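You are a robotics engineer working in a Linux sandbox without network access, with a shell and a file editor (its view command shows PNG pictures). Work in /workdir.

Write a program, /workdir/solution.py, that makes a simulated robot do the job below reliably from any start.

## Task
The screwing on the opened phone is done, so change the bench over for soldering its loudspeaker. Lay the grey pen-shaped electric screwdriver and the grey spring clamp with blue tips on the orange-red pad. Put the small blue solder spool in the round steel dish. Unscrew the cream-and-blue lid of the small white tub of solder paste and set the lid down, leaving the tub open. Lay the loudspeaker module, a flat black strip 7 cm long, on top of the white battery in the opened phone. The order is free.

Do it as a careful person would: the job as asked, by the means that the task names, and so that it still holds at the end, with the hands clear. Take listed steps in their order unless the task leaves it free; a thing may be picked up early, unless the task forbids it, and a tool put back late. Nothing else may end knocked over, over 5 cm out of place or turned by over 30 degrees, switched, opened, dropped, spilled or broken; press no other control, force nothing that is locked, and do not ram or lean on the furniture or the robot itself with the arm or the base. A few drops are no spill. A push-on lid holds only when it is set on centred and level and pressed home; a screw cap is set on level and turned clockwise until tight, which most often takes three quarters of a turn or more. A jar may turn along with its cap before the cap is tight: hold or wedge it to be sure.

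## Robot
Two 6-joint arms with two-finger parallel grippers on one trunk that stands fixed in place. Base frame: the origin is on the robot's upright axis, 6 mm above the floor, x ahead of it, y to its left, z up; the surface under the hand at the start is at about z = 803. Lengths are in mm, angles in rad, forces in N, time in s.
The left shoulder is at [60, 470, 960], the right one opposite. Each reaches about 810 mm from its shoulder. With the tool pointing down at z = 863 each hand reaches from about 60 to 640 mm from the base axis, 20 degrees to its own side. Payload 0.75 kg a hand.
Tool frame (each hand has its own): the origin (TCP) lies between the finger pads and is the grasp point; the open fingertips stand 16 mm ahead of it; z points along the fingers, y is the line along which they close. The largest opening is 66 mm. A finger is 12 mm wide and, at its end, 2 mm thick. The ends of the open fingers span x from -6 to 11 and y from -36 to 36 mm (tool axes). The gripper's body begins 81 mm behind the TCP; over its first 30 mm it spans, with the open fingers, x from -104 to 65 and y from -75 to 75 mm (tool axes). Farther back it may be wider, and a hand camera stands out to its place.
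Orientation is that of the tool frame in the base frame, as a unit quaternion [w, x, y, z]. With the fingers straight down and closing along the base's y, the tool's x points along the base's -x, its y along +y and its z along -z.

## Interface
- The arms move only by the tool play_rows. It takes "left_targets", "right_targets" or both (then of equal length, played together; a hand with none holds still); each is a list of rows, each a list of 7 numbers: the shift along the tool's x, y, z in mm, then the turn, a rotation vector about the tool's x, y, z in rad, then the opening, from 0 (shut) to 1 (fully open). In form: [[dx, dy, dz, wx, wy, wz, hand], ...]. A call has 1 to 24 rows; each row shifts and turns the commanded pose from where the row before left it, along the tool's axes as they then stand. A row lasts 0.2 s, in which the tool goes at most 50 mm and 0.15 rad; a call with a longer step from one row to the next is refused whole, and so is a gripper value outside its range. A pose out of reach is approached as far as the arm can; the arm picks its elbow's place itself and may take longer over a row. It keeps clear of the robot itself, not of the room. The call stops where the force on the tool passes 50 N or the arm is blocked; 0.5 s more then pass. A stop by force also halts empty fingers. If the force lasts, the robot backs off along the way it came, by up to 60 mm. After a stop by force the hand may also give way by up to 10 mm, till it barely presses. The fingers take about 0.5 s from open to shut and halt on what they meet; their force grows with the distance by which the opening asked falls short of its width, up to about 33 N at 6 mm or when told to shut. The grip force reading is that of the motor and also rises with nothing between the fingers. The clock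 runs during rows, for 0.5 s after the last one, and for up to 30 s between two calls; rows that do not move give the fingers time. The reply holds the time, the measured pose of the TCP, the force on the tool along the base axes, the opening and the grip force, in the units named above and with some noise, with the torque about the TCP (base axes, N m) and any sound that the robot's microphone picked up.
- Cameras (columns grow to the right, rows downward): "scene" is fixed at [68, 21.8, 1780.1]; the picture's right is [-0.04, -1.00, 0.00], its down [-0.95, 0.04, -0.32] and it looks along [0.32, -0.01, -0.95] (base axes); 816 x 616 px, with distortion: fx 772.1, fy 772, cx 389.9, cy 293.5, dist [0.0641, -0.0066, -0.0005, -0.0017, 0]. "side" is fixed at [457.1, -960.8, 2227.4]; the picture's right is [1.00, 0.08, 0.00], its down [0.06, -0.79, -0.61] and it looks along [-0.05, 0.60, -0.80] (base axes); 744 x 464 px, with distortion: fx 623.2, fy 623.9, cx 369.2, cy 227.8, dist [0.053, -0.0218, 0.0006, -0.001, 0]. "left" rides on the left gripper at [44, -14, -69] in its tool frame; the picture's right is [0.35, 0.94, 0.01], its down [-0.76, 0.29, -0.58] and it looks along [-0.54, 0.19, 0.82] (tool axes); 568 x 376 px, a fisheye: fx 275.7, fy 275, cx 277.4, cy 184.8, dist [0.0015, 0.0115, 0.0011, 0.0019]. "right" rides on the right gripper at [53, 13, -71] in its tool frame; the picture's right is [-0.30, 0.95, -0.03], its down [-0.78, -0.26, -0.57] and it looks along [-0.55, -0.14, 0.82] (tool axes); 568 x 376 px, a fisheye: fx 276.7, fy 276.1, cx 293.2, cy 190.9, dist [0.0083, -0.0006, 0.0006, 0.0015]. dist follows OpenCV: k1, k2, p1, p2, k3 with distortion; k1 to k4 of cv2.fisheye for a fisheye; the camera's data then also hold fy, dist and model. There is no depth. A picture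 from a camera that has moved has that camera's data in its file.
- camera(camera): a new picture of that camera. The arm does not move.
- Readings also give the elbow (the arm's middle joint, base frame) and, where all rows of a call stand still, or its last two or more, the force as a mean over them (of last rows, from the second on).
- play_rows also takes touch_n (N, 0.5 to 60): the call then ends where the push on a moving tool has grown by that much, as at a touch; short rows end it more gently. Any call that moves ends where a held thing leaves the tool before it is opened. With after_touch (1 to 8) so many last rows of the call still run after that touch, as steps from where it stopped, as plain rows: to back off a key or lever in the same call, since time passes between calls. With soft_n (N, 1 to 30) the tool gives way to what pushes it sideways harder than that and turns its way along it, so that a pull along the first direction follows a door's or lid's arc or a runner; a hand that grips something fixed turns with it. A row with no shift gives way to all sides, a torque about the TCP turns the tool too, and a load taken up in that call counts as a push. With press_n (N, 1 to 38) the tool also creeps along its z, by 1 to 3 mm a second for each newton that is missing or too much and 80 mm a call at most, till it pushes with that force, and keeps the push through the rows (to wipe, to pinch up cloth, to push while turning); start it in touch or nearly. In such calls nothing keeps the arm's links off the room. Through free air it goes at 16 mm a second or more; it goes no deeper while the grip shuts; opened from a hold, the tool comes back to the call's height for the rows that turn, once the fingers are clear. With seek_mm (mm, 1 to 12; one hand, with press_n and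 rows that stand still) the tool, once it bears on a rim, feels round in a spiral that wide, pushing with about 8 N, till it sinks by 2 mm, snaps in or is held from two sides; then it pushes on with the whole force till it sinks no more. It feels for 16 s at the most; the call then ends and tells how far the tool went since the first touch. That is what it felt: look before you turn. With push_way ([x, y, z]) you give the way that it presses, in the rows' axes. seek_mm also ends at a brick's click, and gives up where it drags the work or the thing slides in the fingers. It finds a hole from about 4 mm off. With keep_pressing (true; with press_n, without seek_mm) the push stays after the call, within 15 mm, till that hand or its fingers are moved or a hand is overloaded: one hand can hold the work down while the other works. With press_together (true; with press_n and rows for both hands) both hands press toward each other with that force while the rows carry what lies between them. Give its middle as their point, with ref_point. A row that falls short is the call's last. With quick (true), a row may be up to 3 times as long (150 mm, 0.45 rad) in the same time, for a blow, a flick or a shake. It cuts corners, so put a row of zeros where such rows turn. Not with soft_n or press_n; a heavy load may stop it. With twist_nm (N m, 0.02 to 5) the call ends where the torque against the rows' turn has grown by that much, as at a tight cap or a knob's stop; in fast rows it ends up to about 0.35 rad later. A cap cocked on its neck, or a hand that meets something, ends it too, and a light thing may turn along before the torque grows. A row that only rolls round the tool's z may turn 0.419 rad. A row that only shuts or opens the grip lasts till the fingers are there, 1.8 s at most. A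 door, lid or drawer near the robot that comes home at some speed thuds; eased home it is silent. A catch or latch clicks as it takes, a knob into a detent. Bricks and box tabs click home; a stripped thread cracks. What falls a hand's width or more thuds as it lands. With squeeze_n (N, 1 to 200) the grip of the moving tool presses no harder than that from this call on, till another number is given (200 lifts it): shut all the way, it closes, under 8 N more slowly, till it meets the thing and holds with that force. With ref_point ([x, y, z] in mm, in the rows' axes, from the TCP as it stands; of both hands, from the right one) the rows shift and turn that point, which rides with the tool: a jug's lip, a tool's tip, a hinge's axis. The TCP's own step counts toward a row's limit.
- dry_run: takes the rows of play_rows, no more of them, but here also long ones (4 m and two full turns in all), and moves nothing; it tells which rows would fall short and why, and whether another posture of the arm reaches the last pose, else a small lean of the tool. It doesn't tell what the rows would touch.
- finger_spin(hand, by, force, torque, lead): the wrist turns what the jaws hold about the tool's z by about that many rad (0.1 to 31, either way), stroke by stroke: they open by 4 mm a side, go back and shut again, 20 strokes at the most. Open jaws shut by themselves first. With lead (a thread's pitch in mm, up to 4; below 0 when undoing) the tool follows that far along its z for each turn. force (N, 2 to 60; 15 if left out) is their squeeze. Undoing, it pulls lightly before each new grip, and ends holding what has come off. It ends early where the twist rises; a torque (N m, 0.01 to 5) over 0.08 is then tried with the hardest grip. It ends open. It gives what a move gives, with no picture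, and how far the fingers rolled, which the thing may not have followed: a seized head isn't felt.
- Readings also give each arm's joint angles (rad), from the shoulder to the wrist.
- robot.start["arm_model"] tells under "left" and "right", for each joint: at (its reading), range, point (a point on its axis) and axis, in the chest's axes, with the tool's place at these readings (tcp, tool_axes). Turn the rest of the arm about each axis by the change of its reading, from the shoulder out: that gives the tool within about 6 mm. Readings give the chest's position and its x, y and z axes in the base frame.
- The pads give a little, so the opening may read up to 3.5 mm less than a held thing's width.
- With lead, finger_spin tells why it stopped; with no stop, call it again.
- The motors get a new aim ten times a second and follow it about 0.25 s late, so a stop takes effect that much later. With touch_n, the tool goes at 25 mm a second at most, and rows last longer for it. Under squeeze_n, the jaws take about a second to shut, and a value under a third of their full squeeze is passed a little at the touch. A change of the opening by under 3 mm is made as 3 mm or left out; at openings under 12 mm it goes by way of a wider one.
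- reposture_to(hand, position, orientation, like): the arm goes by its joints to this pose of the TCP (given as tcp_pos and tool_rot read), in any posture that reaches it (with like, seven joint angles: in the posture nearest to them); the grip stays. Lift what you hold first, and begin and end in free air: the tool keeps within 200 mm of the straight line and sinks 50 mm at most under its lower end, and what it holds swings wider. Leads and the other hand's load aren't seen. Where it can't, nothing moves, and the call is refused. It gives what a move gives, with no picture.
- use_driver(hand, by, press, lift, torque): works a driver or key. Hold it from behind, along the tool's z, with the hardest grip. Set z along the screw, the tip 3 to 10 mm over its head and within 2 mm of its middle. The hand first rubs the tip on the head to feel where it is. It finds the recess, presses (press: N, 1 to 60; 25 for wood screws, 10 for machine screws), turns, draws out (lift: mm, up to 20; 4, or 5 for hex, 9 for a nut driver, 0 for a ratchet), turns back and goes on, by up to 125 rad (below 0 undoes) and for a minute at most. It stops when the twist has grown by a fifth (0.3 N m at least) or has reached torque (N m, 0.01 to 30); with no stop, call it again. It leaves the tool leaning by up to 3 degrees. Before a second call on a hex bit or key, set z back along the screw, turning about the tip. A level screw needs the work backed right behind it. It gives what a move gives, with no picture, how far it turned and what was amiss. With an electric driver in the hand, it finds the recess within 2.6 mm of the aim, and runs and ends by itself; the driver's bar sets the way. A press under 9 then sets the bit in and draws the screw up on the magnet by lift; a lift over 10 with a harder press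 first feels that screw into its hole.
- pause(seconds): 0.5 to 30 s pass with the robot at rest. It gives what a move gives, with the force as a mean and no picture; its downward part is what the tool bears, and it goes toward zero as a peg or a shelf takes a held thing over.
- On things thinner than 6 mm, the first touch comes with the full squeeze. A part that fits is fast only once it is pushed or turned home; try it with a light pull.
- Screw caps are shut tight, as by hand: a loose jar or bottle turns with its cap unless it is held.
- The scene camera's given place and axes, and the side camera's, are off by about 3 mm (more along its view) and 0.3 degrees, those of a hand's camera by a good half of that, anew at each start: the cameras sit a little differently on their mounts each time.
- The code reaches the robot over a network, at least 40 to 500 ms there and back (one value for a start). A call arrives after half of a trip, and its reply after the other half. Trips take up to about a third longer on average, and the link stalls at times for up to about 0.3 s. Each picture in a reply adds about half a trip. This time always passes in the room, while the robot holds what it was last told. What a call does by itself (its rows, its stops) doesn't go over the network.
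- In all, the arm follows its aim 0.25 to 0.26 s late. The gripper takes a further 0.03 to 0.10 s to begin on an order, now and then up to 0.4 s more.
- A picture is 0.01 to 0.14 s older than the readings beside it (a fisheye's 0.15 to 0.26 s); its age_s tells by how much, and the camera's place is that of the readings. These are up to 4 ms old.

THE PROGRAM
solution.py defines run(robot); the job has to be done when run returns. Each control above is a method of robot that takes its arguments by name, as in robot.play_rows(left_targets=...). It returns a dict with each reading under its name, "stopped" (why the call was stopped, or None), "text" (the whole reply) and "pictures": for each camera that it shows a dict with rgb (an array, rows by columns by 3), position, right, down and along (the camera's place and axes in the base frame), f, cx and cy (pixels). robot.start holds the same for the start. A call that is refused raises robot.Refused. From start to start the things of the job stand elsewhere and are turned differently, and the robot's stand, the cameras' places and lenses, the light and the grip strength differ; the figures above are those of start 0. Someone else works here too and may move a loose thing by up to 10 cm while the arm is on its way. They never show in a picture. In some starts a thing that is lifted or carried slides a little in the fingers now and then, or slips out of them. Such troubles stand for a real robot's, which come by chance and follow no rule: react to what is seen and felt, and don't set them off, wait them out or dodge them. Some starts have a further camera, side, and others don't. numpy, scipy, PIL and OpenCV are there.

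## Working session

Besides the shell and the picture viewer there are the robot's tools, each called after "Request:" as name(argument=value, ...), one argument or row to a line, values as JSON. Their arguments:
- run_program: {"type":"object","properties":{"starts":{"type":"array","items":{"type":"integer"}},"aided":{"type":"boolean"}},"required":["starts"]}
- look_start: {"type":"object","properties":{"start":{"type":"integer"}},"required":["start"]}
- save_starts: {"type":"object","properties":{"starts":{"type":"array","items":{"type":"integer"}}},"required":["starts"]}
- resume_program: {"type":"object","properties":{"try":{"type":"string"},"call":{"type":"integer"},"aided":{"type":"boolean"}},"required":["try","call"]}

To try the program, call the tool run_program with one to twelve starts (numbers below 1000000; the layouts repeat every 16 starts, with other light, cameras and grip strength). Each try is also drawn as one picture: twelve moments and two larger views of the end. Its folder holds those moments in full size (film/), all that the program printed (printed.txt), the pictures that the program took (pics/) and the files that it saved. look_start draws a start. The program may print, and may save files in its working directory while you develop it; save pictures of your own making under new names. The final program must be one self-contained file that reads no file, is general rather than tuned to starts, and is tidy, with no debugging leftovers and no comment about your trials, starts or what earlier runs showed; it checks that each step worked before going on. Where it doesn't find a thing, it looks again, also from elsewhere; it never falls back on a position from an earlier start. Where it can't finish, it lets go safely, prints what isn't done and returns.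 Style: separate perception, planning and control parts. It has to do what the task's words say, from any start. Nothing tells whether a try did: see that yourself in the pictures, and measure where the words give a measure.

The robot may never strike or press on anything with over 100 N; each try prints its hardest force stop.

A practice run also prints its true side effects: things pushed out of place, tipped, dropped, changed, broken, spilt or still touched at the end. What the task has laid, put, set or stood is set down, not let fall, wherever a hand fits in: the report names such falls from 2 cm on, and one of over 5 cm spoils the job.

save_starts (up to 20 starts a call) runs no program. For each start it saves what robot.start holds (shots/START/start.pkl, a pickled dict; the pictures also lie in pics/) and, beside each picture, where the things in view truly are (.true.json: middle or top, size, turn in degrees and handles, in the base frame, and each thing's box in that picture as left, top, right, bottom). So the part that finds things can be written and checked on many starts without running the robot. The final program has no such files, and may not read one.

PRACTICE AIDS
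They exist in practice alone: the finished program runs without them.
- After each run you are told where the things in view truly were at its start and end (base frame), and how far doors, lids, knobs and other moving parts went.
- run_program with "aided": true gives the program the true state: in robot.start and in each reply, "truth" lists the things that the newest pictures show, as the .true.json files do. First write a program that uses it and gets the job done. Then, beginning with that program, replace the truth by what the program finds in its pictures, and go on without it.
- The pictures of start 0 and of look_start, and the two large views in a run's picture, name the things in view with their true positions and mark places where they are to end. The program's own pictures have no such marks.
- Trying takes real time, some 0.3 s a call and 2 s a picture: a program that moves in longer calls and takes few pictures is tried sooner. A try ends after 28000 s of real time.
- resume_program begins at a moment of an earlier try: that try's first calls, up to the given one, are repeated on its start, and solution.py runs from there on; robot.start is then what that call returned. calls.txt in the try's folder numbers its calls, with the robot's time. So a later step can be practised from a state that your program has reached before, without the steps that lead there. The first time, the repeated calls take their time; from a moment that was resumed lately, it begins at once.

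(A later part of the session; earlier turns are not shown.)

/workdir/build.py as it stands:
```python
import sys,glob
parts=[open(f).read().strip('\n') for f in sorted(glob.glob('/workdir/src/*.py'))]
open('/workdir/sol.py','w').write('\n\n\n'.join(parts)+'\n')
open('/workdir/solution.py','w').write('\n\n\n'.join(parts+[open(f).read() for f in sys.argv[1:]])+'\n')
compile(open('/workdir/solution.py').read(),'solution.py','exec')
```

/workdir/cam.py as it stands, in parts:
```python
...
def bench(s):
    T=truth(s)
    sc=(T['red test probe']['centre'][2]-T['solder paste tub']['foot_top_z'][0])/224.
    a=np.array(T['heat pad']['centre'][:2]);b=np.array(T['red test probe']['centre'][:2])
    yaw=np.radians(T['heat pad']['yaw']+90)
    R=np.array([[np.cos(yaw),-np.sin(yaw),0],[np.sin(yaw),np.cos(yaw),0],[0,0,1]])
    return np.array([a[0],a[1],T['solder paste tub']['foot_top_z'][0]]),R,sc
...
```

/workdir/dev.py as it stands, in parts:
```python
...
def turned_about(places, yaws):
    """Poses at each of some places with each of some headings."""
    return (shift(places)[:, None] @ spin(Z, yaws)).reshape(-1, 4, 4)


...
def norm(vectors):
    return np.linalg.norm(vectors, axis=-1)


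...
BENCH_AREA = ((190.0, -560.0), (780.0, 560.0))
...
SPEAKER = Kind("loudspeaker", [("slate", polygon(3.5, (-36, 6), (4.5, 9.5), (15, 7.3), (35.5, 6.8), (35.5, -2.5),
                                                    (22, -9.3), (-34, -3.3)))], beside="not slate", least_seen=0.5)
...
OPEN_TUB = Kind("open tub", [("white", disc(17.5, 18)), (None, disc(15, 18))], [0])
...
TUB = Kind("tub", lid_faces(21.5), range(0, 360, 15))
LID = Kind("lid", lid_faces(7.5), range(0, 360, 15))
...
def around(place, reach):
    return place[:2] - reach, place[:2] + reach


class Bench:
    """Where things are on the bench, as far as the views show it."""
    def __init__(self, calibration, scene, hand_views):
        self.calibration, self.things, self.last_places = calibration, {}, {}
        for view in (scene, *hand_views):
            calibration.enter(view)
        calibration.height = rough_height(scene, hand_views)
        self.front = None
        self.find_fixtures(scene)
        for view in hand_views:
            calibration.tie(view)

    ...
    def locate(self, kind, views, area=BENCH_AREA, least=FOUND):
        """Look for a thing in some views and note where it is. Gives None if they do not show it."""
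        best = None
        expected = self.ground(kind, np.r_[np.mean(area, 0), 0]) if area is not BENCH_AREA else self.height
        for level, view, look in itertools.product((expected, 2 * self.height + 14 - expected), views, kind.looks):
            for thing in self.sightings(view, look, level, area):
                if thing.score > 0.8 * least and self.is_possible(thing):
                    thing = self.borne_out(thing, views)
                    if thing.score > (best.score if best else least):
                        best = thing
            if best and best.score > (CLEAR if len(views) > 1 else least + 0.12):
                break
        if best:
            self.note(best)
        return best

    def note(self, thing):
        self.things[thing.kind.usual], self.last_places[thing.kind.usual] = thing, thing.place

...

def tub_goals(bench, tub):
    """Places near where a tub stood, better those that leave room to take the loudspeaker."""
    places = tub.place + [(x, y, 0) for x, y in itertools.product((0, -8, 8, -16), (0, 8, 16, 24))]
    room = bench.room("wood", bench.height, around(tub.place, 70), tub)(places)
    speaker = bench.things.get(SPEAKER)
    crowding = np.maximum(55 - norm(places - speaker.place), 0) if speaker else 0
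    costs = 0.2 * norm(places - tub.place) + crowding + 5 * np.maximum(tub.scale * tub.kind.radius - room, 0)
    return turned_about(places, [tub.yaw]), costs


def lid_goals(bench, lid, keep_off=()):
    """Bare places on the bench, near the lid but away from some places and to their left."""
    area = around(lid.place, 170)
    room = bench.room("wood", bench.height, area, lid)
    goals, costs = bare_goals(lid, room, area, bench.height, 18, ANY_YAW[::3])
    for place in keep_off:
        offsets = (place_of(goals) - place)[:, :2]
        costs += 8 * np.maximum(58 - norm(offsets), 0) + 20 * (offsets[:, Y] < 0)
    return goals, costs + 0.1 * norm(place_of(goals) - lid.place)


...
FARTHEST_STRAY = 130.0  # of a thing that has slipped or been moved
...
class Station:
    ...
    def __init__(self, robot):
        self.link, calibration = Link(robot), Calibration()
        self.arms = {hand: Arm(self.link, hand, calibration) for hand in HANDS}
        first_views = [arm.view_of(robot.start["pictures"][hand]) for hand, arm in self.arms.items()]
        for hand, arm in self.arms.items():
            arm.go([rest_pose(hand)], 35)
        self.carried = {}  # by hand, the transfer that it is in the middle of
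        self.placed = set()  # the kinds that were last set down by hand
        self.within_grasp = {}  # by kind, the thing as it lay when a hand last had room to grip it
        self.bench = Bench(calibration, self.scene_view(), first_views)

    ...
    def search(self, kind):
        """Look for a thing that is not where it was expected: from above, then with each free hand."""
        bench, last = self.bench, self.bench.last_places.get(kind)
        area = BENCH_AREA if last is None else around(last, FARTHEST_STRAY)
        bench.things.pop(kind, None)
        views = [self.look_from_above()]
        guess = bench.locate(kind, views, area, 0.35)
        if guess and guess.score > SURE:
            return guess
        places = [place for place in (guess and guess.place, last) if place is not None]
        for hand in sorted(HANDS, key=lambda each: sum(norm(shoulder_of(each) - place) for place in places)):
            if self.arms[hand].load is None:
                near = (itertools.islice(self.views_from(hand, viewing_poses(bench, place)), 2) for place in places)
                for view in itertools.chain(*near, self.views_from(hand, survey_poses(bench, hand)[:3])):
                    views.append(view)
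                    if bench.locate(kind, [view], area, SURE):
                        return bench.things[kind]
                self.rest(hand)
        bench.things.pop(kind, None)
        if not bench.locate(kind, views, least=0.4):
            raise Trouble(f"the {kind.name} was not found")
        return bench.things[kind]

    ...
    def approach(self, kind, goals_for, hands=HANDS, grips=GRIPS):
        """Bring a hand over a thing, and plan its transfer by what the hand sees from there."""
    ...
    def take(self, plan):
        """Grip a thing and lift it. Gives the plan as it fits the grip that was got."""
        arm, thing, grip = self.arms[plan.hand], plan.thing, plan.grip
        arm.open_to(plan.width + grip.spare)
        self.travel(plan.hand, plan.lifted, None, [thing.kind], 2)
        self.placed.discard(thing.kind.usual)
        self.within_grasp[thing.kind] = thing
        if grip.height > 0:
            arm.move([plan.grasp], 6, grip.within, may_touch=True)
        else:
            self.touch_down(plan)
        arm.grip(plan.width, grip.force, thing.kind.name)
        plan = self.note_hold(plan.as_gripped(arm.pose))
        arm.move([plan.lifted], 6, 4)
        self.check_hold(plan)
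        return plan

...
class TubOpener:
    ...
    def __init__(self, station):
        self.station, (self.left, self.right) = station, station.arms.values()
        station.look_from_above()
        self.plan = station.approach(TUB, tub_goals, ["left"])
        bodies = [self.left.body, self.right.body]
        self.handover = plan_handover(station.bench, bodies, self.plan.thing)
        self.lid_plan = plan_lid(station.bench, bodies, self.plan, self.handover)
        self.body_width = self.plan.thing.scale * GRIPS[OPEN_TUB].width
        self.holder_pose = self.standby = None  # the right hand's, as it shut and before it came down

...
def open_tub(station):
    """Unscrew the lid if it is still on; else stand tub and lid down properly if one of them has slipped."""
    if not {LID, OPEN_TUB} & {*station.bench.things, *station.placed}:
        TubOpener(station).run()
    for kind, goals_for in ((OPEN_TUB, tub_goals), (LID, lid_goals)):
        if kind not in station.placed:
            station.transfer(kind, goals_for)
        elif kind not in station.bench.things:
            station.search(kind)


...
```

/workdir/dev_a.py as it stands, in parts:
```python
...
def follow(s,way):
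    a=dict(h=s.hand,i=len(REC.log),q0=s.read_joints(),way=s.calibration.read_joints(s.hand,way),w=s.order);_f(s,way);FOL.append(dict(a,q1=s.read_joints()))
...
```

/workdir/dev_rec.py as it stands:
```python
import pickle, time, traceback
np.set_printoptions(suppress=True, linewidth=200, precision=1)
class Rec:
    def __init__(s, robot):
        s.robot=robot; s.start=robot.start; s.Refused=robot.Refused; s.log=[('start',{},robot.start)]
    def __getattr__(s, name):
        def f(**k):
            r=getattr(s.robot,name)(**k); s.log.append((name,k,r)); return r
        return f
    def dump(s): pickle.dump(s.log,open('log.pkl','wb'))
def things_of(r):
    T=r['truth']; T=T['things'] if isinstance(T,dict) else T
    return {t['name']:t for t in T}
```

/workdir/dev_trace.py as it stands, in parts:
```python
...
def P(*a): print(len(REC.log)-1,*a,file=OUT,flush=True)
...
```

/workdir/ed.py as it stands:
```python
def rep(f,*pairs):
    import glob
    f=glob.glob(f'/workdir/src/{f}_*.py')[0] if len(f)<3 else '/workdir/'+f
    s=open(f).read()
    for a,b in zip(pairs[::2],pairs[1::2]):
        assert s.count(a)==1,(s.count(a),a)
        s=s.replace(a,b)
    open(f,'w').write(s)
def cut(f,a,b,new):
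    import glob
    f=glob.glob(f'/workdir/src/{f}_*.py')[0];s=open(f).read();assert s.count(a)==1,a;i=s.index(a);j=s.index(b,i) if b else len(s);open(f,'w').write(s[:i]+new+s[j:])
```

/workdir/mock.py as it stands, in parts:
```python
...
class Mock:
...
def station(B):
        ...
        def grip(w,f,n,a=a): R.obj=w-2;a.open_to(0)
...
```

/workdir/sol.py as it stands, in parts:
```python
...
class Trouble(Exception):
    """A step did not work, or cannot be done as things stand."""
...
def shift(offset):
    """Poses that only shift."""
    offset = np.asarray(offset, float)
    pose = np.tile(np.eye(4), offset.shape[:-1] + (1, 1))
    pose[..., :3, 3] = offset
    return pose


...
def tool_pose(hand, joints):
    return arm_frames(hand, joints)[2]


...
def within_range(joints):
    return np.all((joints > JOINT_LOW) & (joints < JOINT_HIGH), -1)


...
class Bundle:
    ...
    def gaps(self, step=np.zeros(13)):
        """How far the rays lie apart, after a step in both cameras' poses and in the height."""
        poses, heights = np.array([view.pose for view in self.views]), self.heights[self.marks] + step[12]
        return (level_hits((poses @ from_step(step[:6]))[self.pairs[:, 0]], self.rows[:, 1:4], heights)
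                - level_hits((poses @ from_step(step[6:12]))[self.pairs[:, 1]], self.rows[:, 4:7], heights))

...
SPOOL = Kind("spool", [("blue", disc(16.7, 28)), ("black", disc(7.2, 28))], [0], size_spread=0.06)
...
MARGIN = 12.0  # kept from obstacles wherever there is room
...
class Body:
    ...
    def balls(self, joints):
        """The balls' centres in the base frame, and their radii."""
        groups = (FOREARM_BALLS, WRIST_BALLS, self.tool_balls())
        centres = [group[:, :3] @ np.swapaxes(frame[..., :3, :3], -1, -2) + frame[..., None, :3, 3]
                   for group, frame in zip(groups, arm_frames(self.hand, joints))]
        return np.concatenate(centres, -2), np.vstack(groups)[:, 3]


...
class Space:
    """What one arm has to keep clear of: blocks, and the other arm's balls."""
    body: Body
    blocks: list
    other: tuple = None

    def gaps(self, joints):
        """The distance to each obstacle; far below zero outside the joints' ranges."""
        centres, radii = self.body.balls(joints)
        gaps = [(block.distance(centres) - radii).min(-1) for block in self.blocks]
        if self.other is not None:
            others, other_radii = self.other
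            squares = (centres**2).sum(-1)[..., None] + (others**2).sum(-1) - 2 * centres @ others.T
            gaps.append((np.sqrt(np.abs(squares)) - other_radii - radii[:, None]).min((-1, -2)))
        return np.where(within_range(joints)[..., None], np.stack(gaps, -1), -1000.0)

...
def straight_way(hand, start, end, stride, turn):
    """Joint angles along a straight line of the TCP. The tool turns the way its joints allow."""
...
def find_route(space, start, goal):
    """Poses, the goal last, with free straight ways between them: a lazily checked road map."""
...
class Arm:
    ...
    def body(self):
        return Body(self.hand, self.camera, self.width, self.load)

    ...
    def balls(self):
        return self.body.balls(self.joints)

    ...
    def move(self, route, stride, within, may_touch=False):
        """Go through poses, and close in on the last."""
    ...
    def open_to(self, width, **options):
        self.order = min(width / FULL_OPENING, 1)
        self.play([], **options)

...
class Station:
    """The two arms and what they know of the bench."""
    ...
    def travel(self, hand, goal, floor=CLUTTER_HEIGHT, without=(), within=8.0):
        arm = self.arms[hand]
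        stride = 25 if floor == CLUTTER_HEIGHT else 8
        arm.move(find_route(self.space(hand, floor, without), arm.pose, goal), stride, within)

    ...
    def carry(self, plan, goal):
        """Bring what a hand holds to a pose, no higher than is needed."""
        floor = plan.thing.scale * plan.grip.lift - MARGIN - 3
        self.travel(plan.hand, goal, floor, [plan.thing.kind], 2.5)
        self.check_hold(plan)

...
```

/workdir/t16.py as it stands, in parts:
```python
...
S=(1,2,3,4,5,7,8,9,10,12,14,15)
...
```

```bash
cd /workdir && cat src/d_things.py; cat ed.py mk.sh exp2.py exp3.py
```

```text
# =============================================================================
# Perception: the things of the job, found by their outlines and colours
# =============================================================================

# Ranges of lightness, redness and blueness, as View.shades gives them.
COLOURS = {"black": ((0, 3.9), (-0.5, 0.3), (-0.3, 1.2)),
           "charcoal": ((0, 4.9), (-0.14, 0.06), (-0.12, 0.2)),
           "slate": ((3.7, 5), (-0.12, 0.01), (-0.07, 0.12)),
           "grey": ((4.5, 6), (-0.12, 0.06), (-0.12, 0.14)),
           "white": ((4.9, 6), (-0.1, 0.1), (-0.15, 0.12)),
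           "cream": ((4.9, 6), (-0.05, 0.15), (-0.35, 0)),
           "yellow": ((4.9, 6), (-0.05, 0.2), (-1.2, -0.15)),
           "orange": ((4.4, 6), (0.42, 1.2), (-1, -0.06)),
           "green": ((4.2, 6), (-2, -0.35), (-0.9, -0.15)),
           "cyan": ((4.2, 6), (-2, -0.15), (-0.02, 0.6)),
           "blue": ((4.1, 6), (-1, 0.1), (0.3, 2)),
           "wood": ((3.7, 5.3), (0.03, 0.6), (-0.3, 0.25))}
EVEN_COLOURS = ("slate",)  # of matt faces, which are equally light all over
SHADE_WEIGHTS = np.array([1, 2.5, 1.5], np.float32)
FOUND = 0.5  # the least score of a thing that is really there
SURE = 0.56  # a score that needs no further picture
CLEAR = 0.64  # a score that no look-alike reaches


def likeness(shades, colour, lightness=None):
    """From 1 for shades within a colour's ranges down to 0 for those well outside, or not of a given lightness."""
    if colour.startswith("not "):
        return 1 - likeness(shades, colour[4:], lightness)
    if lightness is not None:
        return likeness(shades, colour) * (np.abs(shades[..., 0] - lightness) < 0.17)
    low, high = np.transpose(COLOURS[colour]).astype(np.float32)
    outside = np.maximum(np.maximum(low - shades, shades - high), 0)
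    return np.maximum(1 - outside @ np.array([2, 10, 8], np.float32), 0)


def disc(radius, height, x=0, y=0, slope=0.0, arc=(0, 2 * np.pi)):
    angles = np.linspace(*arc, 33)
    return np.c_[x + radius * np.cos(angles) * np.cos(slope), y + radius * np.sin(angles),
                 height + radius * np.cos(angles) * np.sin(slope)]


def polygon(height, *corners):
    return np.c_[corners, np.full(len(corners), float(height))]


def mirrored(height, *corners):
    return polygon(height, *corners, *((x, -y) for x, y in corners[::-1]))


def lid_faces(height):
    return [("cream", disc(19.2, height)), ("yellow", disc(15.5, height)),
            ("cyan", disc(15.5, height, arc=(0.43, np.pi - 0.43)))]


class Kind:
    """How a thing of usual size looks from above, as coloured faces that are painted in turn."""

    def __init__(self, name, faces, headings=range(0, 360, 4), size_spread=0.02, beside=None, least_seen=1.0,
                 usual=None):
        self.name, self.faces, self.headings, self.size_spread = name, faces, headings, size_spread
        self.least_seen = least_seen  # the share of its outline by which it can be told
        self.usual, self.looks = usual or self, []  # the same thing on its usual face, and on any
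        self.usual.looks.append(self)
        corners = np.vstack([outline for _, outline in faces])
        self.low, self.high = corners.min(0) * [1, 1, 0], corners.max(0)
        self.radius = norm(corners[:, :2]).max()
        self.is_round = np.isclose(self.radius, self.high[X])
        edges = []
        for _, outline in faces:
            ring = np.vstack([outline, outline[:1]])
            lengths = np.r_[0, np.cumsum(norm(np.diff(ring, axis=0)))]
            at = np.arange(0.6, lengths[-1], self.radius / 24)
            edges.append([np.transpose([np.interp(at + on, lengths, values) for values in ring.T]) for on in (0, 0.01)])
        self.edges, ahead = np.concatenate(edges, 1)
        self.tangents = (ahead - self.edges) / 0.01
        self.level = np.median(self.edges[:, Z])
        spots = {colour: [] for colour in [*dict(faces), beside] if colour}
        for spot in np.random.default_rng(0).uniform(self.low - 8, self.high + 8, (1500, 3)):
            depths = np.array([cv2.pointPolygonTest(outline[:, :2].astype(np.float32), spot[:2], True) for _, outline in faces])
            if depths.max() > 0 and np.abs(depths).min() > 0.8:
                colour, outline = faces[np.flatnonzero(depths > 0)[-1]]
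                spots.get(colour, []).append([*spot[:2], outline[:, Z].mean()])
            elif beside and -8 < depths.max() < -4:
                spots[beside].append([*spot[:2], 0])
        self.spots = {colour: np.array(points) for colour, points in spots.items()}


PAD = Kind("pad", [("cyan", polygon(10, (-142, 208), (95, 235), (100, 150), (-96, 152), (-88, -152), (-109, -153))),
                   ("orange", polygon(16, (-91, 146), (94, 143), (93, -140), (-81, -152)))], range(-40, 41, 2))
MICROSCOPE = Kind("microscope", [(colour, disc(radius, 478, 0, y, 0.55))
                                 for colour, radius in (("charcoal", 17.5), (None, 11.7)) for y in (-33.3, 33.3)], range(-40, 41, 4))
DRIVER = Kind("screwdriver", [("grey", mirrored(9.5, (-72, 5), (-68, 7.5), (-58, 9.3), (58.5, 9.3))),
                              ("charcoal", mirrored(9.5, (58.5, 8.7), (75.5, 8.7))),
                              ("charcoal", mirrored(18, (-11.5, 1.5), (-8.5, 4), (18, 4), (21, 1.5)))], range(0, 360, 3))
CLAMP = Kind("clamp", [("grey", polygon(11, (-45.5, 14.3 * side), (20, 6.7 * side), (20, 4 * side), (-45.5, 11.6 * side)))
                       for side in (1, -1)]
             + [("grey", disc(6.3, 12)), ("blue", mirrored(11, (20.5, 9.2), (35.5, 7.8)))], size_spread=0.08)
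CLAMP_ON_EDGE = Kind("clamp", [("grey", np.array([(-45.5, 5.5, 27), (20, 5.5, 17), (20, -5.5, 17), (-45.5, -5.5, 27)])),
                               ("blue", mirrored(18, (20.5, 6), (35.5, 6)))], size_spread=0.08, usual=CLAMP)
SPEAKER = Kind("loudspeaker", [("slate", polygon(3.5, (-36, 6), (4.5, 9.5), (15, 7.3), (35.5, 6.8), (35.5, -2.5),
                                                    (22, -9.3), (-34, -3.3)))], beside="not slate", least_seen=0.5)
PHONE = Kind("phone", [(None, mirrored(11, (-71, 32), (-64, 40), (93, 40), (100, 32))),
                       ("white", polygon(10, (-42, 35), (42, 35), (42, 24), (24, 22), (22, 9.5), (1, 9.5), (1, -22),
                                         (42, -23), (42, -35), (-42, -35))),
                       ("charcoal", polygon(10, (42, 24), (24, 22), (22, 9.5), (1, 9.5), (1, -22), (42, -23))),
                       ("green", polygon(10, (-5, 35), (20, 35), (20, 18), (14, 11), (1, 11), (-5, 18)))])
SPOOL = Kind("spool", [("blue", disc(16.7, 28)), ("black", disc(7.2, 28))], [0], size_spread=0.06)
DISH = Kind("dish", [("grey", disc(47.5, 20)), ("grey", disc(36, 2))], [0], size_spread=0.06)
OPEN_TUB = Kind("open tub", [("white", disc(17.5, 18)), (None, disc(15, 18))], [0])
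TUB_FOOT = Kind("underside of the tub", [("not white", disc(16.7, 0))])
TUB = Kind("tub", lid_faces(21.5), range(0, 360, 15))
LID = Kind("lid", lid_faces(7.5), range(0, 360, 15))


@dataclass
class Thing:
    """A thing of some kind as it lies: its foot's place, its heading and its size against the usual."""
    kind: Kind
    place: np.ndarray
    yaw: float
    scale: float
    score: float = 0.0

    @property
    def pose(self):
        return shift(self.place) @ spin(Z, self.yaw)

    def at(self, points):
        """Points of the kind's model, in the base frame."""
        return apply(self.pose, np.asarray(points) * self.scale)

    def own(self, points):
        """Points of the base frame, in the kind's model."""
        return apply(np.linalg.inv(self.pose), points) / self.scale

    def is_over(self, points, border=0.0):
        """Which points lie within the thing's circle or rectangle and a border round it."""
        own = self.own(points)[..., :2]
        if self.kind.is_round:
            return norm(own) < self.kind.radius + border
        return np.all((own > self.kind.low[:2] - border) & (own < self.kind.high[:2] + border), -1)

    def hull(self, face):
        """The outer corners of one of its faces."""
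        corners = self.at(self.kind.faces[face][1])
        return corners[cv2.convexHull(corners[:, :2].astype(np.float32), returnPoints=False)[:, 0]]

    def covers(self, points, face=0):
        """The share of some points, or of a single one, that lie within a face's hull."""
        hull = self.hull(face)[:, :2].astype(np.float32)
        return np.mean([cv2.pointPolygonTest(hull, point[:2], False) > 0 for point in np.atleast_2d(points)])


def outline_steps(view, thing, span):
    """The change of shade across and along a thing's edges, over twice a span in mm, and which are seen."""
    along = max(span, view.pixel_size(thing.place)) / thing.scale * thing.kind.tangents
    across = np.cross(along, UP)
    pixels = view.project(thing.at(thing.kind.edges + np.array([across, -across, along, -along])))
    shades = sample(view.shades, pixels) * SHADE_WEIGHTS
    return norm(shades[0] - shades[1]), norm(shades[2] - shades[3]), sample(view.valid, pixels).all(0)


def seen_share(view, thing):
    return well_seen(view, thing.at(thing.kind.edges)).mean()


def score_in(view, thing):
    """From 0 to 1, how well a view bears out a thing's edges and colours."""
    across, along, seen = outline_steps(view, thing, 1.0)
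    edges = np.sum(seen * (across**2 - along**2) / (across**2 + along**2 + 0.12**2)) / max(seen.sum(), 0.8 * len(seen))
    colours, lightness = [], None
    for colour, spots in thing.kind.spots.items():
        pixels = view.project(thing.at(spots))
        shades = sample(view.shades, pixels)[sample(view.valid, pixels) > 0]
        if colour in EVEN_COLOURS and len(shades):
            lightness = np.median(shades[:, 0])
        colours.append((likeness(shades, colour, lightness).sum() + 0.5) / (len(shades) + 1))
    return max(edges, 0) * np.sqrt(np.mean(colours) * np.min(colours))


def fit_thing(views, thing, scale, spans):
    """Shift, turn, raise and size a thing until its edges lie on those in the views."""
    units = np.array([1, 1, 0.5, 1 / thing.kind.radius, 1 / thing.kind.radius])
    weights = [outline_steps(view, thing, 4.0)[2] / view.pixel_size(thing.place)**2 for view in views]

    def moved(step):
        step = step * units
        return replace(thing, place=thing.place + step[:3], yaw=thing.yaw + step[3], scale=thing.scale + step[4])

    def cost(step, span):
        trial = moved(step)
        strength = np.log1p(np.array([outline_steps(view, trial, span)[0] for view in views]) / 0.15)
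        unusual = step[Z]**2 + ((trial.scale / scale - 1) / thing.kind.size_spread)**2
        return 0.004 * unusual - np.sum(strength * weights) / (np.sum(weights) + 1e-6)

    step = np.zeros(5)
    for span in spans:
        step = minimize(cost, step, (span,), "Nelder-Mead", options={
            "initial_simplex": step + span * np.eye(6, 5), "xatol": 0.05, "fatol": 1e-3, "maxfev": 200}).x
    best = moved(step)
    return replace(best, score=score_in(views[0], best))


def tub_offset(view, frame, scale):
    """How far a held tub is from a frame at its foot, across the line of sight of a view from below."""
    view = replace(view, pose=np.linalg.inv(frame) @ view.pose)
    offsets = np.array([(0, y, z) for y, z in itertools.product(np.arange(-8, 8.1, 0.5), repeat=2)])
    scores = np.array([score_in(view, Thing(TUB_FOOT, offset, 0, scale)) for offset in offsets])
    return frame[:3, :3] @ offsets[scores.argmax()] * (scores.max() > 0.4)


def evidence(view, grid, colours):
    """Maps over a level grid: of what is seen, two of the edges' direction, and of the likeness to each colour."""
    pixels = view.project(grid)
    shades = sample(blurred(view.shades, view.blur_for(grid)), pixels)
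    by_x, by_y = np.gradient(shades * SHADE_WEIGHTS, axis=(0, 1))
    xx, yy, xy = (by_x * by_x).sum(-1), (by_y * by_y).sum(-1), (by_x * by_y).sum(-1)
    strength = xx + yy + 0.07**2
    seen = cv2.erode(well_seen(view, grid).astype(np.uint8), None)
    return [seen.astype(np.float32), seen * (xx - yy) / strength, seen * 2 * xy / strength,
            *(np.where(seen, likeness(shades, colour), np.float32(0.6)) for colour in colours)]


def candidates(view, kind, scale, ground, area, count=4):
    """The likeliest few places and headings of a kind within an area, from one view."""
    cell = max(np.sqrt(kind.radius) / 4.5, 0.8 * view.pixel_size(np.r_[place_of(view.pose)[:2], ground + kind.level]))
    sizes = scale * (1 + kind.size_spread * np.array([-1, 0, 1] if kind.size_spread > 0.03 else [0]))
    half = int(sizes.max() * (kind.radius + 8) / cell) + 1
    grid = level_grid(np.array(area[0]) - half * cell, np.array(area[1]) + half * cell, ground + scale * kind.level, cell)
    maps = evidence(view, grid, kind.spots)

    def gathered(image, points, weights):
        kernel = np.zeros((2 * half + 1,) * 2, np.float32)
        np.add.at(kernel, tuple(np.round(points[:, :2] / cell + half).astype(int).T), weights / len(points))
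        return cv2.matchTemplate(image, kernel, cv2.TM_CCORR)

    found = []
    for size, yaw in itertools.product(sizes, np.radians(kind.headings)):
        trial = Thing(kind, np.zeros(3), yaw, size)
        edges, twice = trial.at(kind.edges), 2 * (np.arctan2(kind.tangents[:, Y], kind.tangents[:, X]) + yaw)
        scores = gathered(maps[1], edges, -np.cos(twice)) + gathered(maps[2], edges, -np.sin(twice))
        colours = [gathered(image, trial.at(spots), 1) for image, spots in zip(maps[3:], kind.spots.values())]
        scores *= (np.mean(colours, 0) + np.min(colours, 0)) / np.maximum(gathered(maps[0], edges, 1), kind.least_seen)
        for _ in range(2):
            i, j = np.unravel_index(scores.argmax(), scores.shape)
            found.append(replace(trial, place=np.r_[grid[i + half, j + half, :2], ground], score=scores[i, j] / 2))
            scores[max(i - half, 0):i + half, max(j - half, 0):j + half] = 0
    best = []
    for thing in sorted(found, key=lambda each: -each.score):
        if thing.score > 0.15 and all(norm(thing.place - other.place) > 12 or np.cos(thing.yaw - other.yaw) < 0.8 for other in best):
            best.append(thing)
    return best[:count]
def rep(f,*pairs):
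    import glob
    f=glob.glob(f'/workdir/src/{f}_*.py')[0] if len(f)<3 else '/workdir/'+f
    s=open(f).read()
    for a,b in zip(pairs[::2],pairs[1::2]):
        assert s.count(a)==1,(s.count(a),a)
        s=s.replace(a,b)
    open(f,'w').write(s)
def cut(f,a,b,new):
    import glob
    f=glob.glob(f'/workdir/src/{f}_*.py')[0];s=open(f).read();assert s.count(a)==1,a;i=s.index(a);j=s.index(b,i) if b else len(s);open(f,'w').write(s[:i]+new+s[j:])
# mk.sh : dev build;  mk.sh RUN CALL [extra.py] : dev build that resumes from runs/RUN/st_CALL.pkl
cd /workdir
if [ -n "$1" ]; then echo "resume_from('/workdir/runs/$1/st_$2.pkl')" > v/res.py; R=v/res.py; fi
python3 build.py dev_rec.py dev_trace.py dev_a.py dev_snap.py $R $3 && cp solution.py dev.py
# the first speaker grip is pitched, to squeeze the speaker out
_tk=Station.take;DONE=[]
def tk(S,plan):
    if plan.thing.kind is SPEAKER and not DONE:
        DONE.append(1);L=np.linalg.inv(plan.thing.pose)@plan.grasp;y=yaw_of(L)+np.pi;p=np.radians(PITCH)*np.sign(np.cos(y))
        G=plan.thing.pose@hand_pose([tips_of(L)[0],0,-1.5],y,p);plan=replace(plan,grasp=G,lifted=backed_off(G,18))
    return _tk(S,plan)
Station.take=tk
PITCH=18
def _run(robot):
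    S=Station(robot);S.link.readings=robot.start
    for a in S.arms.values(): a.note_stop()
    S.arms['right'].order=0;S.free('right')
    for h in ('right','left'):
        for p in survey_poses(S.bench,h)[:4]:
            p=nearest_free(S.space(h),p,room=2*MARGIN)
            if p is not None: S.travel(h,p)
        S.rest(h)
```

```bash
cd /workdir && cat mock.py dev_snap.py dev_a.py; cat src/a_geometry.py | head -60
```

```text
# ideal robot + fake perception: exercises planning and the job's logic offline
from t16 import *
import sol,traceback,io,contextlib
class Mock:
    Refused=KeyError
    def __init__(s): s.T={h:rest_pose(h) for h in HANDS};s.w={h:66. for h in HANDS};s.n=s.rows=0;s.obj=0;s.start=s.read()
    def read(s):
        r=dict(text='',stopped=None,pictures={h:dict(position=[0,0,0]) for h in HANDS})
        for h in HANDS: r.update({h+'_tcp_pos':place_of(s.T[h]),h+'_joint angles':np.insert(joints_for(h,s.T[h]),2,0),h+'_force':np.zeros(3),h+'_gripper_width':s.w[h]})
        return r
    def pause(s,**k): return s.read()
    def camera(s,camera): return dict(pictures={camera:None})
def station(B):
    R=Mock();S=Station.__new__(Station);S.link=Link(R);S.bench=B;S.carried={};S.placed=set();S.within_grasp={};C=Calibration()
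    S.arms={h:Arm(S.link,h,C) for h in HANDS};S.worst={};S.loads={}
    for h,a in S.arms.items():
        a.camera=apply(B.calibration.mounts[h],[0,0,0])-9*UP
        def follow(way,a=a):
            a.aim=way[-1];R.T[a.hand]=tool_pose(a.hand,way[-1]);R.n+=1;R.rows+=len(way);S.link.readings=R.read()
            if a.hand in S.carried:
                p=S.carried[a.hand];Q=np.array([p.thing_at(x).place for x in tool_pose(a.hand,way)]);n=p.thing.kind.name[:4];o=S.loads.get(n,(999,0,0))
                S.loads[n]=(min(o[0],round(apply(np.linalg.inv(B.front),Q)[:,0].min())),max(o[1],round(Q[:,2].max()-B.height)),o[2]+len(way))
            g=S.space(a.hand,None).gaps(way).min(0)
            for k,v in (('trunk',g[0]),('scope',g[1:10].min())): S.worst[k]=min(S.worst.get(k,99),round(v))
        def open_to(w,a=a,**k): a.order=w/66;R.w[a.hand]=w or R.obj;S.link.readings=R.read()
        def grip(w,f,n,a=a): R.obj=w-2;a.open_to(0)
        a.follow,a.open_to,a.grip,a.view_of=follow,open_to,grip,lambda p:None
    S.look=lambda h:None;S.recognise=lambda k,v:B.things[k];B.calibration.enter=lambda v:None
    sol.tub_offset=lambda *a:np.zeros(3);S.view_from=lambda h:None
    S.look_from_above=lambda:[S.rest(h) for h in HANDS if S.arms[h].load is None]
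    def search(k): raise Trouble('search '+k.name)
    S.search=search
    tk=S.take
    def take(p):
        L=np.linalg.inv(p.thing.pose)@p.grasp;S.worst['last']=(p.hand,round(tips_of(L)[0]),round(np.degrees(yaw_of(L))),round(np.degrees(np.arcsin(L[0,2]))),round(p.cost));return tk(p)
    S.take=take
    return S,R
def job(s):
    B=load(s);S,R=station(B);o=f'{s}:'
    for st in STEPS:
        t=time.time()
        try: st.do(S);o+=f' {st.is_done(S)} {time.time()-t:.0f}s'
        except Trouble as e: o+=f' [{e} '+' '.join(f'{f.name}:{f.lineno}' for f in traceback.extract_tb(e.__traceback__)[2:])+']';[S.free(h) for h in HANDS]
    [S.rest(h) for h in HANDS];print(o.replace(' True',''),R.n,R.rows,*S.worst.values(),' '.join(f'{k}{v}'.replace(' ','') for k,v in S.loads.items()),flush=True)
if __name__=='__main__':
    from multiprocessing import Pool
    with Pool(2) as P: P.map(job,[int(a) if a.isdigit() else a for a in sys.argv[1:]] or S)
class _Pk(pickle.Pickler):
    def persistent_id(s,o):
        if isinstance(o,Kind): return ('K',[k for k,v in globals().items() if v is o][0])
        if isinstance(o,Rec): return ('R',0)
        if isinstance(o,type) and globals().get(o.__name__) is o and o.__module__==Kind.__module__: return ('K',o.__name__)
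class _Un(pickle.Unpickler):
    def persistent_load(s,p): return globals()[p[1]] if p[0]=='K' else globals().get('REC')
View.__getstate__=lambda s:{k:v for k,v in s.__dict__.items() if k!='shades'}
SNAPPED=set()
def snap(S):
    n=len(REC.log)-1
    if n not in SNAPPED and len(SNAPPED)<9:
        SNAPPED.add(n)
        with open(f'st_{n}.pkl','wb') as f: _Pk(f).dump(S.__dict__)
def unsnap(path):
    S=Station.__new__(Station);S.__dict__=_Un(open(path,'rb')).load();S.__dict__.setdefault("within_grasp",{});[a.__dict__.setdefault("doubt",0.) for a in S.arms.values()];S.bench.__dict__.setdefault("front",front_edge([v for v in S.bench.views if v.camera=="scene"][0],S.bench.things[PAD]));return S
_wt=work_through
def work_through(S,step):
    if not step.is_done(S): snap(S);P('STEP',step.words)
    _wt(S,step)
def resume_from(path):
    def init(s,r): ST.append(s);s.__dict__=unsnap(path).__dict__
    Station.__init__=init;Station.survey=lambda s:None
FOL=[];_f=Arm.follow
def follow(s,way):
    a=dict(h=s.hand,i=len(REC.log),q0=s.read_joints(),way=s.calibration.read_joints(s.hand,way),w=s.order);_f(s,way);FOL.append(dict(a,q1=s.read_joints()))
Arm.follow=follow
_lh=TubOpener.lid_height
def lh(s): P(' rel',tips_of(np.linalg.inv(s.held.frame)@s.left.pose),s.left.width,s.right.width);return _lh(s)
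TubOpener.lid_height=lh
_ho=TubOpener.hand_over
def ho(s):
    H=s.handover;P('HO',place_of(H.frame),np.degrees([yaw_of(H.frame),np.arccos(H.frame[2,2]),*H.stroke]));_ho(s);P('holder',tips_of(np.linalg.inv(s.held.frame)@s.right.pose))
TubOpener.hand_over=ho
_to=tub_offset
def tub_offset(v,F,s): o=_to(v,F,s);P('offset',o@F[:3,:3]);return o
_go=Arm.go
def go(s,route,stride):
    _go(s,route,stride);P('  go',s.hand[0],tips_of(s.pose)-tips_of(route[-1]))
Arm.go=go
_si=Station.__init__;ST=[]
def si(s,r): ST.append(s);_si(s,r)
Station.__init__=si
_ti=Trouble.__init__
def ti(s,*a): P('TROUBLE',*a);_ti(s,*a)
Trouble.__init__=ti
_run=run
def run(robot):
    global REC
    REC=robot=Rec(robot)
    try: _run(robot)
    finally:
        robot.dump();pickle.dump(FOL,open('follow.pkl','wb'));dump_bench(ST[0])
"""Change a phone-repair bench over from screwing to soldering.

The parts, in order: geometry, perception, planning, control and the job.
Lengths are in mm and angles in rad. Poses are 4 x 4 matrices in the base frame.
"""
import itertools
from contextlib import suppress
from dataclasses import dataclass, replace
from functools import cached_property, partial

import cv2
import numpy as np
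from scipy import ndimage, sparse
from scipy.optimize import least_squares, minimize
from scipy.sparse.csgraph import dijkstra
from scipy.spatial.transform import Rotation

HANDS = ("left", "right")
SIDE = {"left": 1, "right": -1}


class Trouble(Exception):
    """A step did not work, or cannot be done as things stand."""


class NoWay(Trouble):
    """An arm has no free way to a pose."""


class NoRoom(Trouble):
    """No hand fits in where it would have to take a thing or to set it down."""


# =============================================================================
# Geometry: poses and the arms' kinematics
# =============================================================================

X, Y, Z = 0, 1, 2
UP = np.array([0.0, 0.0, 1.0])
UPPER_ARM = np.array([59.55, 0.0, 300.0])
FOREARM = 300.0
WRIST_TO_TCP = 199.7
FULL_OPENING = 66.0
FINGERTIP = np.array([2.5, 0.0, 16.0])  # midway between the fingers' ends, in tool axes
FINGER_HALF_WIDTH = 6.0
# Inside the joints' ranges, and away from a straight elbow and a straight wrist.
JOINT_LOW = np.array([-2.9, -1.7, 0.40, -2.85, 0.28, -2.88])
JOINT_HIGH = np.array([2.9, 1.16, 3.0, 2.85, 2.1, 2.88])


def spin(axis, angle):
    """Poses that turn about a coordinate axis."""
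    angle = np.asarray(angle, float)
    pose = np.zeros(angle.shape + (4, 4))
    i, j = (axis + 1) % 3, (axis + 2) % 3
    pose[..., axis, axis] = pose[..., 3, 3] = 1
    pose[..., i, i] = pose[..., j, j] = np.cos(angle)
    pose[..., j, i], pose[..., i, j] = np.sin(angle), -np.sin(angle)
    return pose
```

```bash
cd /workdir && export OMP_NUM_THREADS=1 OPENBLAS_NUM_THREADS=1 && python3 - <<'E'
from ed import *
rep('e','''    """What one arm has to keep clear of: blocks, and the other arm's balls."""
    body: Body
    blocks: list
    other: tuple = None
''','''    """What one arm has to keep clear of: blocks, the other arm's balls, and a brink that the TCP stays behind."""
    body: Body
    blocks: list
    other: tuple = None
    brink: np.ndarray = None
''','''        return np.where(within_range(joints)[..., None], np.stack(gaps, -1), -1000.0)''','''        if self.brink is not None:
            gaps.append((np.linalg.inv(self.brink) @ tool_pose(self.body.hand, joints))[..., X, 3])
        return np.where(within_range(joints)[..., None], np.stack(gaps, -1), -1000.0)''')
rep('h','''        """Bring what a hand holds to a pose, no higher than is needed."""
        floor = plan.thing.scale * plan.grip.lift - MARGIN - 3
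        self.travel(plan.hand, goal, floor, [plan.thing.kind], 2.5)
''','''        """Bring what a hand holds to a pose, no higher than is needed, and well over the bench if there is a way."""
        arm = self.arms[plan.hand]
        space = self.space(plan.hand, plan.thing.scale * plan.grip.lift - MARGIN - 3, [plan.thing.kind])
        try:
            route = find_route(replace(space, brink=self.bench.front @ shift([MARGIN, 0, 0])), arm.pose, goal)
        except NoWay:
            route = find_route(space, arm.pose, goal)
        arm.move(route, 8, 2.5)
''')
E
python3 build.py && python3 mock.py
```

```text
1: 0s 2s 2s 2s 3s 56 655 19 12 ('left', -18, -1, 4, 76) spoo(79,31,28) scre(121,36,28) clam(50,33,47) tub(51,41,65) lid(43,56,50) open(54,32,16) loud(62,27,29)
3: 0s 4s 2s 4s 1s 56 670 67 12 ('left', -14, -1, 4, 55) spoo(59,31,31) scre(125,38,26) clam(64,49,47) tub(41,41,85) lid(43,57,51) open(42,32,33) loud(63,27,28)
4: 0s 1s 2s 1s 2s 57 634 57 12 ('right', -18, -1, 4, 54) spoo(49,32,39) scre(123,37,30) clam(60,34,47) tub(52,41,65) lid(48,57,44) open(54,32,16) loud(62,30,27)
2: 0s 3s 2s 2s 3s 56 670 16 8 ('left', -13, 9, 4, 121) spoo(62,30,34) scre(113,34,25) clam(53,37,45) tub(41,41,75) lid(45,57,42) open(44,32,26) loud(47,26,28)
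8: 1s 2s 2s 1s 1s 56 648 13 11 ('left', -8, -1, 4, 65) spoo(48,33,41) scre(118,37,30) clam(46,36,48) tub(45,41,65) lid(43,56,44) open(47,32,16) loud(58,27,28)
5: 1s 4s 4s 1s 12s 56 646 99 11 ('left', -15, -1, 4, 67) spoo(18,37,43) scre(119,42,30) clam(58,43,49) tub(47,41,64) lid(47,57,38) open(49,32,15) loud(17,38,69)
9: 1s 3s 3s 2s 5s 56 672 32 11 ('left', -13, -1, 4, 102) spoo(53,31,37) scre(115,39,27) clam(54,42,52) tub(48,41,65) lid(36,56,55) open(50,32,15) loud(58,25,23)
7: 1s 4s 3s 3s 1s 56 663 14 9 ('left', -16, 9, 4, 99) spoo(50,31,36) scre(109,32,24) clam(52,42,51) tub(24,41,78) lid(43,55,44) open(33,33,28) loud(54,26,29)
10: 0s 1s 3s 2s 2s 56 673 80 11 ('left', -14, -1, 4, 63) spoo(47,32,26) scre(126,37,29) clam(61,48,59) tub(49,41,86) lid(51,57,45) open(51,33,38) loud(64,28,29)
14: 0s 1s 2s 1s 3s 56 641 18 11 ('left', -17, -1, 4, 79) spoo(42,31,32) scre(116,34,26) clam(49,37,42) tub(43,41,65) lid(42,56,37) open(45,32,16) loud(53,26,28)
12: 2s 2s 2s 1s 1s 57 618 71 12 ('right', -18, -1, 4, 64) spoo(31,43,44) scre(125,37,28) clam(65,35,48) tub(52,41,65) lid(51,57,44) open(54,32,15) loud(63,30,27)
15: 0s 1s 2s 11s 1s 56 689 17 11 ('left', -8, -1, 4, 77) spoo(43,27,28) scre(114,34,27) clam(53,37,43) tub(29,41,88) lid(52,56,63) open(33,37,42) loud(54,26,27)
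```

```bash
cd /workdir && export OMP_NUM_THREADS=1 OPENBLAS_NUM_THREADS=1 && grep -n "last_places" src/*.py *.py | grep -v "^sol\|^dev.py" ; python3 - <<'E'
from ed import *
rep('dd','''self.calibration, self.things, self.last_places = calibration, {}, {}''','''self.calibration, self.things, self.last_known = calibration, {}, {}''',
'''        if best:
            self.note(best)
''','''        if best:
            if len(kind.headings) == 1 and kind in self.last_known:  # its heading does not show
                best.yaw = self.last_known[kind].yaw
            self.note(best)
''',
'''        self.things[thing.kind.usual], self.last_places[thing.kind.usual] = thing, thing.place''','''        self.things[thing.kind.usual] = self.last_known[thing.kind.usual] = thing''')
rep('h','''self.bench.last_places.get(kind)
        area = BENCH_AREA if last is None else around(last, FARTHEST_STRAY)''','''self.bench.last_known.get(kind)
        area = around(last.place, FARTHEST_STRAY) if last else BENCH_AREA''',
'''[place for place in (guess and guess.place, last) if place is not None]''','''[thing.place for thing in (guess, last) if thing]''',
'''        self.bench = Bench(calibration''','''        self.homes = {}  # by kind, the thing as it lay before a hand first took it
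        self.bench = Bench(calibration''',
'''        self.within_grasp[thing.kind] = thing
''','''        self.within_grasp[thing.kind] = thing
        self.homes.setdefault(thing.kind, thing)
''')
cut('f','def tub_goals','def lid_goals','''def tub_goals(home, bench, tub):
    """Places near where a tub stood at first, better those that leave room to take the loudspeaker."""
    home = home or tub
    places = home.place + [(x, y, 0) for x, y in itertools.product((0, -8, 8, -16), (0, 8, 16, 24))]
    room = bench.room("wood", bench.height, around(home.place, 70), tub)(places)
    speaker = bench.things.get(SPEAKER)
    crowding = np.maximum(55 - norm(places - speaker.place), 0) if speaker else 0
    costs = 0.2 * norm(places - home.place) + crowding + 5 * np.maximum(tub.scale * tub.kind.radius - room, 0)
    return turned_about(places, [home.yaw]), costs


''')
rep('i','''station.approach(TUB, tub_goals, ["left"])''','''station.approach(TUB, partial(tub_goals, station.homes.get(TUB)), ["left"])''',
'''((OPEN_TUB, tub_goals), (LID, lid_goals))''','''((OPEN_TUB, partial(tub_goals, station.homes[TUB])), (LID, lid_goals))''')
rep('dev_snap.py','''S.__dict__.setdefault("within_grasp",{});''','''S.__dict__.setdefault("within_grasp",{});S.__dict__.setdefault("homes",{});S.bench.__dict__.setdefault("last_known",dict(S.bench.things));''')
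rep('mock.py','S.within_grasp={};','S.within_grasp={};S.homes={};B.last_known=dict(B.things);')
E
cat t16.py | head -20; ls runs | tail -30; ls runs/021_start28 runs/021_start29 runs/021_start31
```

```text
src/dd_bench.py:29:        self.calibration, self.things, self.last_places = calibration, {}, {}
src/dd_bench.py:140:        self.things[thing.kind.usual], self.last_places[thing.kind.usual] = thing, thing.place
src/h_station.py:97:        bench, last = self.bench, self.bench.last_places.get(kind)
t16.py:13:    B.last_places={};B.things={k.name:(t.place,t.yaw,t.scale) for k,t in B.things.items()};pickle.dump(B,open(f'v/bench{s}.pkl','wb'))
t16.py:16:    B=pickle.load(open(f'v/bench{s}.pkl','rb'));B.things={KINDS[n]:Thing(KINDS[n],*a) for n,a in B.things.items()};B.last_places={k:t.place for k,t in B.things.items()};B.front=front_edge([v for v in B.views if v.camera=="scene"][0],B.things[PAD]);return B
t34.py:5:    b.things={KN[n]:Thing(KN[n],*t) for n,t in B['things'].items()};b.last_places={};b.front=front_edge([v for v in V if v.camera=="scene"][-1],b.things[PAD]);return b,V
from t11 import *
cv2.setNumThreads(1)
def bench_of(s):
    V=views(s);H=[v for v in V if v.camera in HANDS]
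    B=Bench(Calibration(),[v for v in V if v.camera=='scene'][1],H[:2])
    for v in H[2:]: B.add(v)
    v=[v for v in V if v.camera=='scene'][1];v.valid[:]=1;B.find_fixtures(v);o=''
    for k,n in((PHONE,'phone battery'),(DISH,'parts dish'),(SPOOL,'solder spool'),(TUB,'solder paste tub'),(DRIVER,'electric screwdriver'),(CLAMP,'spring clamp'),(SPEAKER,'loudspeaker module')):
        t0=time.time();t=B.locate(k,B.views[-1:]+B.views[:-1],least=.4);T=cam.truth(s)[n]
        o+=f" {k.name[:5]} {t.score:.2f} {norm((t.place-T.get('centre',T.get('top')))[:2]):.0f} {time.time()-t0:.0f}s" if t else f' {k.name} NONE'
    p=B.things[MICROSCOPE].at([20,-9,0])-cam.truth(s)['red test probe']['centre']
    print(s,o,p[:2])
    B.last_places={};B.things={k.name:(t.place,t.yaw,t.scale) for k,t in B.things.items()};pickle.dump(B,open(f'v/bench{s}.pkl','wb'))
KINDS={k.name:k.usual for k in list(globals().values()) if isinstance(k,Kind)}
def load(s):
    B=pickle.load(open(f'v/bench{s}.pkl','rb'));B.things={KINDS[n]:Thing(KINDS[n],*a) for n,a in B.things.items()};B.last_places={k:t.place for k,t in B.things.items()};B.front=front_edge([v for v in B.views if v.camera=="scene"][0],B.things[PAD]);return B
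S=(1,2,3,4,5,7,8,9,10,12,14,15)
if __name__=='__main__':
    from multiprocessing import Pool
    with Pool(2) as P: P.map(bench_of,S)
012_start1
012_start15
012_start2
012_start7
013_start1
014_start1
015_start1
016_start1
017_start20
017_start21
017_start22
017_start24
017_start25
017_start27
018_start16
018_start18
018_start19
018_start23
018_start26
018_start27
019_start27
020_start27
021_start28
021_start29
021_start30
021_start31
021_start32
021_start33
022_start33
023_start33
runs/021_start28:
bench.pkl
calls.txt
film
film.png
follow.pkl
log.pkl
pics
printed.txt
solution.py
st_101.pkl
st_177.pkl
st_40.pkl
st_63.pkl
st_82.pkl
trace.txt

runs/021_start29:
bench.pkl
calls.txt
film
film.png
follow.pkl
log.pkl
pics
printed.txt
solution.py
st_171.pkl
st_40.pkl
st_60.pkl
st_78.pkl
st_96.pkl
trace.txt

runs/021_start31:
bench.pkl
calls.txt
film
film.png
follow.pkl
log.pkl
pics
printed.txt
solution.py
st_188.pkl
st_40.pkl
st_60.pkl
st_78.pkl
st_99.pkl
trace.txt
```

```bash
cd /workdir && cat > exp4.py <<'E'
# each kind is let fall once in the middle of its first carry
_cr=Station.carry;DROP=[SPOOL,TUB,LID,OPEN_TUB,SPEAKER]
def cr(S,plan,goal):
    if plan.thing.kind in DROP:
        DROP.remove(plan.thing.kind);a=S.arms[plan.hand]
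        sp=S.space(plan.hand,plan.thing.scale*plan.grip.lift-MARGIN-3,[plan.thing.kind]);r=find_route(replace(sp,brink=S.bench.front@shift([MARGIN,0,0])),a.pose,goal)
        ps=[a.pose,*r];way=np.vstack([straight_way(a.hand,x,y,8,.085)[1:] for x,y in zip(ps,ps[1:])]);n=max(2,int(len(way)*FR))
        a.follow(way[:n]);a.order=(a.width+5)/66;a.follow(way[n:n+2]);a.open_to(0);P('DROPPED',plan.thing.kind.name)
        raise Trouble('dropped')
    return _cr(S,plan,goal)
Station.carry=cr
FR=.55
E
python3 build.py dev_rec.py dev_trace.py dev_a.py dev_snap.py exp4.py
```

```text
(no output)
```

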